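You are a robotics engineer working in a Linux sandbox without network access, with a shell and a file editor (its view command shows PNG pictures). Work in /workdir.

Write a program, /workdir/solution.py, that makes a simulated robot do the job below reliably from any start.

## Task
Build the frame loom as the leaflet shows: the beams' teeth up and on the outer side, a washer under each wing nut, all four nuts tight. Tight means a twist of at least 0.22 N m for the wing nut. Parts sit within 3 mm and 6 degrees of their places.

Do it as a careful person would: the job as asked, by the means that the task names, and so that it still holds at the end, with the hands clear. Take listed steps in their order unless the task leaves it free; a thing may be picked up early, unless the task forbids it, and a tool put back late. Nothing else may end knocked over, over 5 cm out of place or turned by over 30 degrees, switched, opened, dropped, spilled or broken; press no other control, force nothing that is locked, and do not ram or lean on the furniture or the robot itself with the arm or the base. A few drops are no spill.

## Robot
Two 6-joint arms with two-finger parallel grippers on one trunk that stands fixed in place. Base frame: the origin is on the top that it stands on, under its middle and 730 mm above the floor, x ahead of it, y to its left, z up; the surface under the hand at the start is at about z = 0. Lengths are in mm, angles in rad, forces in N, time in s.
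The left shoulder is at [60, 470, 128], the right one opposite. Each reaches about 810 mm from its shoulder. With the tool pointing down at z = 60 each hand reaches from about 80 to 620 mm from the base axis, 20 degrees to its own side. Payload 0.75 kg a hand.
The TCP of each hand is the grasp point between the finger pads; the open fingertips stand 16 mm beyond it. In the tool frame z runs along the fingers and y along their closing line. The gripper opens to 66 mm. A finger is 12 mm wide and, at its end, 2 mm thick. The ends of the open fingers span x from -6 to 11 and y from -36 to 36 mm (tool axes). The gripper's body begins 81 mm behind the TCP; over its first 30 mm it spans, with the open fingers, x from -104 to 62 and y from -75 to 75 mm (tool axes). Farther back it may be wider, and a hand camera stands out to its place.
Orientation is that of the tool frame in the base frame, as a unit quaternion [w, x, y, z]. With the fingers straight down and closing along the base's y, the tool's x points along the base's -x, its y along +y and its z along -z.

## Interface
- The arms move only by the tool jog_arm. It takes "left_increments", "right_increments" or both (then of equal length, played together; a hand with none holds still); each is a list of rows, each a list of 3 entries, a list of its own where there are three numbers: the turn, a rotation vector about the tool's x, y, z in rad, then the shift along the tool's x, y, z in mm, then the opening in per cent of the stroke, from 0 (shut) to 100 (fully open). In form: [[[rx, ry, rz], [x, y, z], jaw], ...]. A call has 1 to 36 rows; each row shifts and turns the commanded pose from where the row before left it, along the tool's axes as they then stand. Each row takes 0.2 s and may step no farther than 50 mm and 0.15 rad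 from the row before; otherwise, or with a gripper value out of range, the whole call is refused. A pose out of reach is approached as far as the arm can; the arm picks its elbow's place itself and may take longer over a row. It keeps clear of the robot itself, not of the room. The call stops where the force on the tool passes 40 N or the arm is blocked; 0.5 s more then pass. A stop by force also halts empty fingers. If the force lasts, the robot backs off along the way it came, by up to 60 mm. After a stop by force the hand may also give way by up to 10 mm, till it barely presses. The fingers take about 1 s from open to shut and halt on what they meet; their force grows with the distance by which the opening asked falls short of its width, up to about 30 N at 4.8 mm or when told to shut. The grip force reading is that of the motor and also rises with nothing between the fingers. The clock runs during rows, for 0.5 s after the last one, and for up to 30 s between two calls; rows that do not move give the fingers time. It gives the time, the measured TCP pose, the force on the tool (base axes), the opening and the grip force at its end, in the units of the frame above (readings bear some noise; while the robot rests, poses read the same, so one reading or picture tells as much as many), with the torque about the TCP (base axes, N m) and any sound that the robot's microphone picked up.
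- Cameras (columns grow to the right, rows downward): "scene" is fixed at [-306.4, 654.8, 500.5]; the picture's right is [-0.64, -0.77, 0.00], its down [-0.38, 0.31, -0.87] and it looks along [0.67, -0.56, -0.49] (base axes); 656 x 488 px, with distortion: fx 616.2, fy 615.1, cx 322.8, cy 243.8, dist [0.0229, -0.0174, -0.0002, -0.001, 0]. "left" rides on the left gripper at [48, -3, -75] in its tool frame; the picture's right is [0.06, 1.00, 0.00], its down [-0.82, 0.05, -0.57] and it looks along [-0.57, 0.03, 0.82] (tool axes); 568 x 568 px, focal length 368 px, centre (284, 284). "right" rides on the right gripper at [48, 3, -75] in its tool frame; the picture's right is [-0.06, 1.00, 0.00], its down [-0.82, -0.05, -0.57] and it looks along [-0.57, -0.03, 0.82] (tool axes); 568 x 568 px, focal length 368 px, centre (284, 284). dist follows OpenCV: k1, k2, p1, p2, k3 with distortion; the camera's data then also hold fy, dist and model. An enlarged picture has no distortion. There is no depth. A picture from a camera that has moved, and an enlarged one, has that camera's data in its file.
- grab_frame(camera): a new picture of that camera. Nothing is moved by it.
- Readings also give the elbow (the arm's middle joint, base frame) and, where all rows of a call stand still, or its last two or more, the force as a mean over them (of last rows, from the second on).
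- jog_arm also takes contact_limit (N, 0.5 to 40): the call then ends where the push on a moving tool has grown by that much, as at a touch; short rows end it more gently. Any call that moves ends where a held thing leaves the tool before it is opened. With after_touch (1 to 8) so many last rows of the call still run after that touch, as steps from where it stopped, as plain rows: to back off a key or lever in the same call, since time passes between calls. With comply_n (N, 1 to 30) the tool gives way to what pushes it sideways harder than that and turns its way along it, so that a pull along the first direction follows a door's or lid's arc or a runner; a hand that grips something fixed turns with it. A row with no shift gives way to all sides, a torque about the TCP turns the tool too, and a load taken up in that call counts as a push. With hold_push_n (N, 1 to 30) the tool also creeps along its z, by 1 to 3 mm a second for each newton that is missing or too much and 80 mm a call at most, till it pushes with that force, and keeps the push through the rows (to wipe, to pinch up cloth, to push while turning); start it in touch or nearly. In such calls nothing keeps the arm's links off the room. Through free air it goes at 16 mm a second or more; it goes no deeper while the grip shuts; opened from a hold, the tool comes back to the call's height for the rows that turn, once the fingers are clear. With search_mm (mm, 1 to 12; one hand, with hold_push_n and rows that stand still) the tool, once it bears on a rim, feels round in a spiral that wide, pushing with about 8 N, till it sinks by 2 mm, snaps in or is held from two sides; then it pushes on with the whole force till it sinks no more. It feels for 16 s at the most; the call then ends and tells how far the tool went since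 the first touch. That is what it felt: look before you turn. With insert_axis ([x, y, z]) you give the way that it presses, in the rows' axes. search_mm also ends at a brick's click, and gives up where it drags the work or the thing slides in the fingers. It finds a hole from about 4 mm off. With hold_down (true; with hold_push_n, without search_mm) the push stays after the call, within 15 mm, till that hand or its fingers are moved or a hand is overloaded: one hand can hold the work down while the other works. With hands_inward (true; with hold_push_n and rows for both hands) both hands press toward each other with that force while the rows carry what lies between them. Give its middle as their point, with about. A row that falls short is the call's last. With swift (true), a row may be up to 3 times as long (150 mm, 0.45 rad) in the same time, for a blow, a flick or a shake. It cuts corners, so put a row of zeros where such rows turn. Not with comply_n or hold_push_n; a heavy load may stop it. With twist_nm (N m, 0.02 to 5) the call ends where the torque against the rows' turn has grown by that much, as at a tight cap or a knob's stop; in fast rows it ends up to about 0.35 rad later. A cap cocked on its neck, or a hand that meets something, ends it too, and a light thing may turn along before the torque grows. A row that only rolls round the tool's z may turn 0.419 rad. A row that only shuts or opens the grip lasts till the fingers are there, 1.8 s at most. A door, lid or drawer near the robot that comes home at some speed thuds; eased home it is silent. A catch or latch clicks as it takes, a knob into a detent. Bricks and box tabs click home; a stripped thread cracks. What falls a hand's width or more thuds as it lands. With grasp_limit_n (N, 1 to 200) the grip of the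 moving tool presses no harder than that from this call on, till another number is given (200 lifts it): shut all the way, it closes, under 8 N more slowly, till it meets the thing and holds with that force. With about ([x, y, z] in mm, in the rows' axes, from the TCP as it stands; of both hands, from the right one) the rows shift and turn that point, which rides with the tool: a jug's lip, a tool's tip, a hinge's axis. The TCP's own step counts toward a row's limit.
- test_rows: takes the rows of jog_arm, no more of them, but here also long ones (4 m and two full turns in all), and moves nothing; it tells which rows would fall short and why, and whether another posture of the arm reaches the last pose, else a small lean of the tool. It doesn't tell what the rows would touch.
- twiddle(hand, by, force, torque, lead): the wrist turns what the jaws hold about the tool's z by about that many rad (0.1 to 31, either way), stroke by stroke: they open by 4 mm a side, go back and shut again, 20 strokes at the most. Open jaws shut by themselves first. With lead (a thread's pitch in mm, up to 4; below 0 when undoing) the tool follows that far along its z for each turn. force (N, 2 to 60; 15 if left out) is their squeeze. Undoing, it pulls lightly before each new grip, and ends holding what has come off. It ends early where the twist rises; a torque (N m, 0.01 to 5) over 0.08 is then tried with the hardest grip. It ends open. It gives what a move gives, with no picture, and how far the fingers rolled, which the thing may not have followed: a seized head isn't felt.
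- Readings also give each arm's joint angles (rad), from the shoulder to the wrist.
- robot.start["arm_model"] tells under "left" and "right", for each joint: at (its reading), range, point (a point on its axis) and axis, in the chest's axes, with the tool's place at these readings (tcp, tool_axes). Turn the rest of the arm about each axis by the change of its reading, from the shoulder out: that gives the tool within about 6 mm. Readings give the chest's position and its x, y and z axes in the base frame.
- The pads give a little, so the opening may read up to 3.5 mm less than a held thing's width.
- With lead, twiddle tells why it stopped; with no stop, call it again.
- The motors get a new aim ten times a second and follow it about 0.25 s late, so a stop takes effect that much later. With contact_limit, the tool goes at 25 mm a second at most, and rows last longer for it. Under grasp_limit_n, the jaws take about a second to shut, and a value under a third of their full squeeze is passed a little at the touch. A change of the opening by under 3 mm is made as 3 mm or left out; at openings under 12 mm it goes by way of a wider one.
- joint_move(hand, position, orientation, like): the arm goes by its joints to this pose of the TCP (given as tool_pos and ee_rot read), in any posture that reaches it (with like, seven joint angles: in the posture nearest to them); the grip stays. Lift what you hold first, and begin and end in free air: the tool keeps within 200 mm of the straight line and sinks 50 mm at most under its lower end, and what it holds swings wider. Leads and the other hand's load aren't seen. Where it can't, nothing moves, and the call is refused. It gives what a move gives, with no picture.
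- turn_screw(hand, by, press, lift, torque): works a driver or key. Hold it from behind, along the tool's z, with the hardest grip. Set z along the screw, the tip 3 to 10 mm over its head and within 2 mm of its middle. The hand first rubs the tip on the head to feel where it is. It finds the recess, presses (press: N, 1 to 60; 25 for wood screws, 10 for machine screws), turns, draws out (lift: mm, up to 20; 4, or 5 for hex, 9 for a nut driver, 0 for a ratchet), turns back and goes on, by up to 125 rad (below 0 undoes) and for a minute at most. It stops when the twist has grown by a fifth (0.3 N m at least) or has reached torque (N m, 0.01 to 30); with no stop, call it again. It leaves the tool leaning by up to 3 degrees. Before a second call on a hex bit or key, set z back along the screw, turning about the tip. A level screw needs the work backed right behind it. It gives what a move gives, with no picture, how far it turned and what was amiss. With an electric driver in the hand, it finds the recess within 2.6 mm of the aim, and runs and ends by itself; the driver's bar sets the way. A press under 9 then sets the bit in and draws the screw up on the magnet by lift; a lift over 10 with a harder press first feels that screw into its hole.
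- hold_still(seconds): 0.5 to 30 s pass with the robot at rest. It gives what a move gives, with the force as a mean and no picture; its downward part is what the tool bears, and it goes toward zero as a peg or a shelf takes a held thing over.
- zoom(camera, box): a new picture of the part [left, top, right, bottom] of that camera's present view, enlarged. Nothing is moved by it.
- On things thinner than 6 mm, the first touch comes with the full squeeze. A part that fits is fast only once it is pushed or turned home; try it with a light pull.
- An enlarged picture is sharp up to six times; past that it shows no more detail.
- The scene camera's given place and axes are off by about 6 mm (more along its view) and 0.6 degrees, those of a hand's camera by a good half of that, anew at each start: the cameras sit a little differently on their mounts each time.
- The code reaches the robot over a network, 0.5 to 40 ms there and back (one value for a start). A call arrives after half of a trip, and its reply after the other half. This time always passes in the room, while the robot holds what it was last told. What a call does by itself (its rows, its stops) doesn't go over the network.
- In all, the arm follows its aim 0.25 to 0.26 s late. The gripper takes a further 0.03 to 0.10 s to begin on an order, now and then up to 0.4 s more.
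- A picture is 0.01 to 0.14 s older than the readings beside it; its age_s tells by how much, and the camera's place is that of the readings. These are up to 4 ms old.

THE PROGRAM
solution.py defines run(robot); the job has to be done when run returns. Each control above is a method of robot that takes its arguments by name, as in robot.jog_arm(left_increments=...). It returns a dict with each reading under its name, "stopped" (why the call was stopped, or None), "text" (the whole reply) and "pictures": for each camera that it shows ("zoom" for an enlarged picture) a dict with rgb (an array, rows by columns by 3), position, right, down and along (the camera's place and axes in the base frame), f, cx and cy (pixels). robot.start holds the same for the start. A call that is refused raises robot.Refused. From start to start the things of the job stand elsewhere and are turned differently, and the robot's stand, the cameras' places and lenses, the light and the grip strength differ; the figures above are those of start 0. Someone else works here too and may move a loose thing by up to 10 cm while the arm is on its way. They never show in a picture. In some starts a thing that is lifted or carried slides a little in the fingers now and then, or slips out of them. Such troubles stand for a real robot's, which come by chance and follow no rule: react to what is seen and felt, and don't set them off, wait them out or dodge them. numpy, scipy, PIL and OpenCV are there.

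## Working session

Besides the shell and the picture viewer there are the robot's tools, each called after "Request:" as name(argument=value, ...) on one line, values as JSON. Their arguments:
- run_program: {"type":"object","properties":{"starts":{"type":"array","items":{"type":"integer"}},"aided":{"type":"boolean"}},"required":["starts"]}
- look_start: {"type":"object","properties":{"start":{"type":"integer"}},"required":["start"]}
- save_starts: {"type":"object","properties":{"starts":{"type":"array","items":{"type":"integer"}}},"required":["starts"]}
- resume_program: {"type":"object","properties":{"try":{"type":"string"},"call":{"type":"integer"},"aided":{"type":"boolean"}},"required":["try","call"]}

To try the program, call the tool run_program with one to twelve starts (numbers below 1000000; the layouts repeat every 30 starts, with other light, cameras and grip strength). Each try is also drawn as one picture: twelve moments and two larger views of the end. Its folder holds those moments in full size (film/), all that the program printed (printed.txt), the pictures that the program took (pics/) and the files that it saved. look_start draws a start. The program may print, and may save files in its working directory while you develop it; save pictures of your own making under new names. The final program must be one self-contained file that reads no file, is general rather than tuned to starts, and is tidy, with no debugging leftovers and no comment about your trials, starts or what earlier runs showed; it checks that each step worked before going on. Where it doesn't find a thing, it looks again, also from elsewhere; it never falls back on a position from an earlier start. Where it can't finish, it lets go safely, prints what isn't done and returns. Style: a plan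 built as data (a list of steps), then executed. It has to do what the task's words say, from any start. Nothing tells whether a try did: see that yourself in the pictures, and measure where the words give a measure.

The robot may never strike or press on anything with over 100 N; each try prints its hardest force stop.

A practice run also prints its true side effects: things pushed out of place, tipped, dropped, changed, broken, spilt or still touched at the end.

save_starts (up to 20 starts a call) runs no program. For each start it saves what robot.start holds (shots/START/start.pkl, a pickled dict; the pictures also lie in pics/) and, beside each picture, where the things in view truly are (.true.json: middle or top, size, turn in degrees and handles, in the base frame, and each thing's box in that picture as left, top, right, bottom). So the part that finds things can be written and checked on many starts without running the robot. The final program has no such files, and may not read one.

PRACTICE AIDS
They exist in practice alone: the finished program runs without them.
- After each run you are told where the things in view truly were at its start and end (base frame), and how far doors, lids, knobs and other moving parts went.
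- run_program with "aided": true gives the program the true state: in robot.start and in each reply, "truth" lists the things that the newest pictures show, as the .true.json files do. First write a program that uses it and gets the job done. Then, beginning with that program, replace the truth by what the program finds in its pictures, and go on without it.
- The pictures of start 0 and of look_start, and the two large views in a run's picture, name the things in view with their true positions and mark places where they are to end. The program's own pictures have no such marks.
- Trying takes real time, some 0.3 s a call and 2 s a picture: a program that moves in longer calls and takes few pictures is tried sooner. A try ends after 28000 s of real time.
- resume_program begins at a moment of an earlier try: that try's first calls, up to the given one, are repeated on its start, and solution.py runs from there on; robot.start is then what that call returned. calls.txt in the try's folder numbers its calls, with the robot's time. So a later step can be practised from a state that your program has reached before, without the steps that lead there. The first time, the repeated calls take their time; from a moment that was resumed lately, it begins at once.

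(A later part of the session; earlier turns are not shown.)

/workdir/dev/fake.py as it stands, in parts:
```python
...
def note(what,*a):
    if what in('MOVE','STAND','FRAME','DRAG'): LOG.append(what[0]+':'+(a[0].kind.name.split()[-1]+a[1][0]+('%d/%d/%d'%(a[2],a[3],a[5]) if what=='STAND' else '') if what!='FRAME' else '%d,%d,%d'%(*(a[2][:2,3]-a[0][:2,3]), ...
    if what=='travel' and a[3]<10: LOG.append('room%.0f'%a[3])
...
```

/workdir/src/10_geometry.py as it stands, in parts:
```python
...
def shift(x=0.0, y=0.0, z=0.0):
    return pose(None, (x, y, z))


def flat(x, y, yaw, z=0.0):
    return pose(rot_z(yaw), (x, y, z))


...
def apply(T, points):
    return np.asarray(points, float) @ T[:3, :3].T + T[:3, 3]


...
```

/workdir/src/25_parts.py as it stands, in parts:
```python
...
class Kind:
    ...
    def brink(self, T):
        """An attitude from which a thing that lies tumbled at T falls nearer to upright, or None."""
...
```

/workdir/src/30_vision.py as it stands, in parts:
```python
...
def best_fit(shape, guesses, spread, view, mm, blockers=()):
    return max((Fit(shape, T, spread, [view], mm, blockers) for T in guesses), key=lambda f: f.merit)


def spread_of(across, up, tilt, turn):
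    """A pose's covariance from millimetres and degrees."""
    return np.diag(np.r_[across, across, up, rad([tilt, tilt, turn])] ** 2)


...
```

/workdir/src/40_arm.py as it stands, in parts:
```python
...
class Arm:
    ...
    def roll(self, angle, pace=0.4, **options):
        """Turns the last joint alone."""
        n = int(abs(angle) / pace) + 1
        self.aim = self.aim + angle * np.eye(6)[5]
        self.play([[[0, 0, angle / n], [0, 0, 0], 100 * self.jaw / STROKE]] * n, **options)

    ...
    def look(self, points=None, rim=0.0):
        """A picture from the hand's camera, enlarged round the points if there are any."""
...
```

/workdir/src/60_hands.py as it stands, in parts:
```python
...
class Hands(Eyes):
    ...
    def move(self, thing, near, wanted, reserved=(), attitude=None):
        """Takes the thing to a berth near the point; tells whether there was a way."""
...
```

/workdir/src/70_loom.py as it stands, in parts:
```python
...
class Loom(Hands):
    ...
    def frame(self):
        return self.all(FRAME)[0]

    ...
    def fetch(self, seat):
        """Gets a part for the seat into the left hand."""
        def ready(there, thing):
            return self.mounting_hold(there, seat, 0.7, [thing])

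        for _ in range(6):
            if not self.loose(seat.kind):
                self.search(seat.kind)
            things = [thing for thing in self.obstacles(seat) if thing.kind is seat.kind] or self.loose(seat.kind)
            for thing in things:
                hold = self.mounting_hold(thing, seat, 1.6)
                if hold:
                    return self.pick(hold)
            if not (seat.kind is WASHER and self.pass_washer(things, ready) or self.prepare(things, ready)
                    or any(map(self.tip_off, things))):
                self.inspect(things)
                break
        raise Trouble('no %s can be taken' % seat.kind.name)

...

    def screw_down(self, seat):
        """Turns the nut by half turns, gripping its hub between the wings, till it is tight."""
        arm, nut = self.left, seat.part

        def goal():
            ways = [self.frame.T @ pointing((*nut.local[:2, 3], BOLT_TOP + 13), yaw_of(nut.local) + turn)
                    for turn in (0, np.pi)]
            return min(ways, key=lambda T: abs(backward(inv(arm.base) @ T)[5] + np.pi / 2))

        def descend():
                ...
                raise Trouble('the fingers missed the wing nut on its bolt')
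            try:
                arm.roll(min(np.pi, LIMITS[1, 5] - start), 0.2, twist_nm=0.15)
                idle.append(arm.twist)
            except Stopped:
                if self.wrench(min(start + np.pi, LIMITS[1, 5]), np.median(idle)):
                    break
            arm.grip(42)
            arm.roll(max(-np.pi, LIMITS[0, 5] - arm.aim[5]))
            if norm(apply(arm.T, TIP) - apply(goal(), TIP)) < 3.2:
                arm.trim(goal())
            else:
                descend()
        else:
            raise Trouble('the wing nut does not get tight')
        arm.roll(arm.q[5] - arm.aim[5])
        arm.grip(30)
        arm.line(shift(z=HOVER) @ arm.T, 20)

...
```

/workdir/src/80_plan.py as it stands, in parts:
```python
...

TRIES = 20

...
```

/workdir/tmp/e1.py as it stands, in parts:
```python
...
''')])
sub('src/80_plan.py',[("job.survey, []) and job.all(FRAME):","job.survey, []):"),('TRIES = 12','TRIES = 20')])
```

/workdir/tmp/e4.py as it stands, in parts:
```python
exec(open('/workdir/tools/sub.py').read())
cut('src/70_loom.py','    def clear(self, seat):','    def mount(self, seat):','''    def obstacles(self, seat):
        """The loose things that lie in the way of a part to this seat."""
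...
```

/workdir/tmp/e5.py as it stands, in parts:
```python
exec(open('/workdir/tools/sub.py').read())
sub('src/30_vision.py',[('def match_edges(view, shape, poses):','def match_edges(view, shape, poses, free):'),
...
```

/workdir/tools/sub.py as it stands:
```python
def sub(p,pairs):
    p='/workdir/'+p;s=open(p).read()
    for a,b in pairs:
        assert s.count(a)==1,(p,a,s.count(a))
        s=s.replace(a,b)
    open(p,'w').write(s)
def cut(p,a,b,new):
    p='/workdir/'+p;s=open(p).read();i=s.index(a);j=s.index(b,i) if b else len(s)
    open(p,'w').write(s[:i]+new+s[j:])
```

View /workdir/tmp/a.jpg

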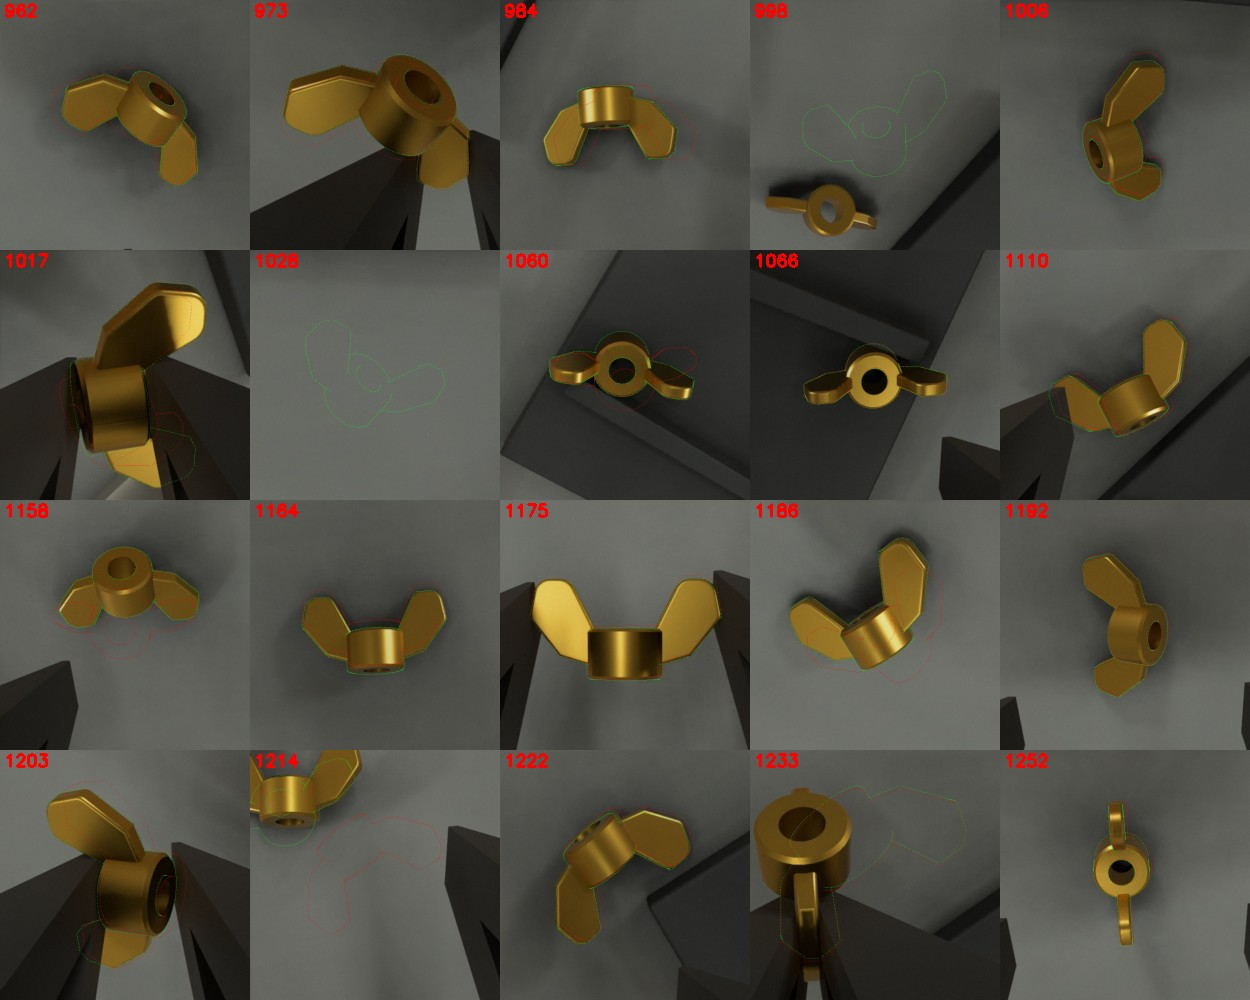

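```bash
cd /workdir; for d in runs/02[2-9]_* runs/03[0-2]_* runs/044_*; do [ -f $d/log.txt ] || continue; grep -q CHAOS $d/log.txt && continue; python3 - $d <<'E'
import sys,re
d=sys.argv[1];L=open(d+'/log.txt').read().splitlines()
for i,l in enumerate(L):
    if 'TROUBLE' in l and 'left the tool' in l:
        prev=[x for x in L[max(0,i-12):i] if ' opening ' in x]
        nxt=[x for x in L[i+1:i+60] if ' found ' in x][:1]
        print(d[5:],re.sub(r'the held.*','',l)[:80],'| since grip',int(l.split()[0])-int(prev[-1].split()[0]) if prev else '?', '|',nxt[0][:100] if nxt else '')
E
done; ls runs | cut -d_ -f1 | uniq -c | tail -26 | tr '\n' ' '
```

```text
022_start11 1233 t1584 TROUBLE wing nut 4 stopped in row 2 (right hand):  | since grip 1 | 1267 t1644 found wing nut [12.87 -6.07 -7.17 -0.11 1.80 1.53]
022_start11 1436 t1876 TROUBLE heddle block 1 stopped in row 11 (left hand):  | since grip 2 | 1492 t1944 found heddle block [-13.67 -31.67 9.18 -2.13 0.55 2.17]
022_start11 1605 t2071 TROUBLE heddle bar stopped in row 1 (left hand):  | since grip 2 | 1611 t2076 found heddle bar [-3.09 -11.31 -1.60 -0.04 0.02 0.17]
023_start8 953 t1272 TROUBLE wing nut 4 stopped in row 1 (right hand):  | since grip ? | 
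023_start9 136 t203 TROUBLE frame within reach stopped in row 8 (left hand):  | since grip 2 | 
024_start26 455 t594 TROUBLE wing nut 1 stopped in row 4 (left hand):  | since grip 1 | 461 t600 found wing nut [44.38 -2.35 3.25 -0.16 0.47 -0.61]
024_start26 928 t1301 TROUBLE wing nut 4 stopped in row 2 (left hand):  | since grip 1 | 934 t1308 found wing nut [-5.09 6.62 -0.52 0.02 -0.04 0.46]
024_start26 1215 t1683 TROUBLE heddle bar stopped in row 4 (left hand):  | since grip 2 | 1221 t1688 found heddle bar [-8.20 86.51 -2.73 -0.02 0.03 0.02]
024_start7 695 t1003 TROUBLE wing nut 3 stopped in row 5 (right hand):  | since grip 2 | 701 t1009 found wing nut [-26.81 -45.78 3.95 0.66 -0.54 0.38]
032_start30 593 t786 TROUBLE wing nut 2 stopped in row 1 (right hand):  | since grip 4 | 665 t910 found wing nut (269.5 -5.7 -0.1|0.3 2.0 57.4) 1.00 1.00 False [-2.24 1.31 -1.72] 
032_start33 597 t809 TROUBLE wing nut 2 stopped in row 7 (right hand):  | since grip 2 | 604 t820 found wing nut (410.9 -126.0 8.0|1.1 -0.3 51.3) 0.83 0.84 False [44.73 -45.98 2.59] 
032_start33 986 t1421 TROUBLE lease stick stopped in row 7 (left hand):  | since grip 2 | 992 t1427 found lease stick (314.4 161.9 24.8|-0.8 3.3 86.0) 0.84 0.53 True [-41.28 -0.54 23.35] 
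032_start34 1001 t1383 TROUBLE wing nut 4 stopped in row 2 (right hand):  | since grip 1 | 1061 t1496 found wing nut (193.7 21.7 -0.2|-2.7 -5.4 41.7) 0.75 0.74 False [-7.34 10.93 -7.09] 
032_start36 819 t1095 TROUBLE wing nut 3 stopped in row 1 (left hand):  | since grip 1 | 825 t1102 found wing nut (100.1 67.3 6.9|93.8 10.6 42.2) 0.82 0.79 False [-16.63 1.61 -0.03] 
044_start57 483 t614 TROUBLE wing nut 1 stopped in row 2 (right hand):  | since grip 3 | 490 t625 found wing nut (282.0 -18.7 7.0|92.6 -2.3 29.5) 0.83 0.81 24 False [9.80 -14.14 4.27] 
044_start60 144 t212 TROUBLE frame within reach stopped in row 1 (left hand):  | since grip 2 | 150 t218 found warp beam (383.2 375.1 -0.2|-0.5 -0.1 -86.5) 0.95 0.94 196 False [-20.49 -10.00 -1.15
044_start60 245 t331 TROUBLE washer 1 stopped in row 35 (right hand):  | since grip 2 | 253 t344 found washer (210.0 75.2 -0.0|0.0 0.1 -33.9) 0.85 0.81 127 False [21.08 41.08 -0.02] 
044_start60 641 t888 TROUBLE wing nut 2 stopped in row 2 (right hand):  | since grip 1 | 647 t893 found wing nut (252.7 -214.1 6.9|53.4 79.0 54.8) 0.93 0.94 25 False [-11.99 -0.44 -0.40] 
044_start61 969 t1362 TROUBLE lease stick stopped in row 6 (left hand):  | since grip 2 | 975 t1367 found lease stick (154.1 217.3 0.2|0.1 0.5 3.9) 1.00 1.00 137 False [-22.72 -6.63 -0.54] 
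044_start67 101 t160 TROUBLE first warp beam stopped in row 1 (left hand):  | since grip 2 | 107 t166 found warp beam (452.1 280.3 6.4|-5.6 -3.9 -55.2) 0.94 0.94 199 True [-17.25 -15.29 5.87] 
044_start67 567 t804 TROUBLE wing nut 2 stopped in row 12 (right hand):  | since grip 2 | 573 t812 found wing nut (307.9 -138.8 7.0|59.5 -76.0 -53.7) 1.00 1.00 31 False [5.58 -3.39 -3.65] 
044_start68 1073 t1455 TROUBLE wing nut 4 stopped in row 1 (right hand):  | since grip 1 | 1107 t1516 found wing nut (515.8 -152.2 10.6|106.5 70.8 36.3) 0.93 0.91 25 False [26.31 -14.80 10.49
044_start68 1120 t1553 TROUBLE wing nut 4 stopped in row 1 (right hand):  | since grip 4 | 1154 t1613 found wing nut (523.3 -273.9 18.0|171.7 -45.9 -0.3) 0.76 0.75 22 False [6.63 -34.50 11.01
      1 018       1 019       1 020       3 021       4 022       6 023      10 024       1 025       1 026       8 027      10 028       1 029       1 030       6 031      10 032       1 033      12 034       2 036       1 037       1 038       8 039       8 040       1 041       1 042       1 043      12 044 
```

```bash
cd /workdir; python3 - <<'E'
exec(open('/workdir/tools/sub.py').read())
sub('src/70_loom.py',[
('''    def screw_down(self, seat):
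''','''    def follow_nut(self, nut):
        """The frame creeps while a nut is turned; a picture of the nut tells how far."""
        view = self.left.look(apply(nut.T, nut.shape.tips), 9)
        guesses = [nut.T @ flat(0, 0, rad(yaw), up) for yaw in (-25, 0, 25) for up in (0, -4)]
        f = best_fit(nut.shape, guesses, spread_of(2, 2, 2, 20), view, 4)
        note('FOLLOW', f.share, int(f.count), inv(nut.T) @ f.T)
        if f.share > 0.6 and f.count > 60:
            self.frame.local = shift(*(f.T - nut.T)[:2, 3]) @ self.frame.local

    def screw_down(self, seat):
'''),
('''            arm.roll(max(-np.pi, LIMITS[0, 5] - arm.aim[5]))
''','''            arm.roll(max(-np.pi, LIMITS[0, 5] - arm.aim[5]))
            self.follow_nut(nut)
'''),
('''        for thing in things:
            way, near = self.move if thing.upright else self.stand_up, RELAY if thing.shape.size < 50 else thing.middle
            if way(thing, near, lambda there: wanted(there, thing)):
                return True
        for thing in things:
            if not thing.upright and (self.move(thing, thing.middle, slanting) if thing.kind.brink(thing.T) is None
''','''        for thing in things:
            way, near = self.move if thing.upright else self.stand_up, RELAY if thing.shape.size < 50 else thing.middle
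            if way(thing, near, lambda there: wanted(there, thing)):
                return True
        for thing in things:
            near = RELAY - 100 * EY if thing.shape.size < 50 else thing.middle
            if not thing.upright and (self.move(thing, near, slanting) if thing.kind.brink(thing.T) is None
'''),
])
sub('src/80_plan.py',[('TRIES = 20','TRIES = 30')])
E
cat dev/fake.py | head -60; timeout 570 python3 dev/fake.py 8 28 29 2>&1 | tail -12 | cut -c1-200
```

```text
exec(open('/workdir/dev/base.py').read())
def note(what,*a):
    if what in('MOVE','STAND','FRAME','DRAG'): LOG.append(what[0]+':'+(a[0].kind.name.split()[-1]+a[1][0]+('%d/%d/%d'%(a[2],a[3],a[5]) if what=='STAND' else '') if what!='FRAME' else '%d,%d,%d'%(*(a[2][:2,3]-a[0][:2,3]),deg(wrap(yaw_of(a[2])-yaw_of(a[0]))))))
    if what=='travel' and a[3]<10: LOG.append('room%.0f'%a[3])
LOG=[]
def layout(st):
    T=[]
    for c in('scene','left','right'):
        for t in json.load(open(f'/workdir/shots/{st}/pics/000_{c}.true.json'))['things']:
            if not any(u['name']==t['name'] and norm(np.subtract(u['centre'],t['centre']))<3 for u in T): T.append(t)
    return T
class FArm(Arm):
    def play(s,rows,**o): s.q=s.aim.copy();s.opening=s.jaw if s.jaw else s.pending;CALLS[0]+=1
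    @staticmethod
    def friction(q): return np.zeros(6)
CALLS=[0]
class Fake(Loom):
    def __init__(s,st,rng=None):
        class R: pass
        R.start=pickle.load(open(f'/workdir/shots/{st}/start.pkl','rb'));R.last={'left_force':[0]}
        Bench.__init__(s);s.robot=R;s.left,s.right=s.arms=FArm(R,'left'),FArm(R,'right')
        for t in layout(st):
            for k in KINDS:
                if t['name'].endswith(k.name):
                    rest=k.rests[1] if k is NUT else k.rests[0];z=16 if k is WASHER else 8 if k is NUT and t['centre'][2]>12 else 0
                    s.things.append(Thing(k,flat(*t['centre'][:2],rad(t['yaw']),z)@rest))
        F=s.frame;F.local=levelled(F.T);B=s.all(BOARD)[0];B.local=levelled(B.T)
        s.things.append(Thing(LEAFLET,flat(max(482,apply(F.T,F.shape.tips)[:,0].max()+6),F.T[1,3]+12,0)));s.gather([])
        for a in s.arms: a.swing(a.solve(station(a,*PARKED)),jaw=STROKE)
    def pick(s,h): h.arm.pending=h.grip.width;Loom.pick(s,h)
    def locate(s,*a): pass
    def locate_held(s,*a): return True
    def locate_frame(s,*a): pass
    def fit(s,*a): return True
    def search(s,k): LOG.append('SEARCH')
    def review(s,a): pass
FArm.look=lambda *a:None
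Fake.centred=lambda *a:True
Fake.confirm=lambda s,seat:setattr(seat.part,'local',min(seat.poses,key=lambda p:norm(gap(p,seat.part.local)[3:])))
Fake.tighten=Fake.mount
_put=Loom.put
def put(s,arm,place,base=None,**o):
    if base: LOG.append('p')
    _put(s,arm,place,base,**o)
Fake.put=put
if __name__=='__main__':
  for st in map(int,sys.argv[1:]):
    LOG.clear();CALLS[0]=0;j=Fake(st);t=time.time()
    for name,f,a in plan(j):
        if a and not j.loose(a[0].kind): continue
        try: f(*a)
        except (Trouble,Stopped) as e: LOG.append('TROUBLE '+name+' '+str(e));break
    print(st,'%.0fs'%(time.time()-t),CALLS[0],' '.join(LOG).replace('M:washerr','w'),flush=True)
8 7s 490 F:-60,100,0 M:blockr p p p p S:nutr-36/22/4 S:nutr36/22/4 M:nutr S:nutr36/15/1 M:stickl M:blockr
28 8s 493 F:-80,80,-12 M:stickl F:-80,80,-12 p p p p S:nutr36/22/3 S:nutr36/22/4 S:nutr36/16/1 S:nutr-36/22/3 M:blockr
29 8s 545 F:-50,110,0 M:barl F:-50,110,0 M:stickl F:-50,110,0 M:nutl F:-50,110,0 p p p p S:nutl36/22/4 S:nutl-36/22/3 S:nutr-36/22/3 S:nutr36/15/1 M:blockl M:blockr
```

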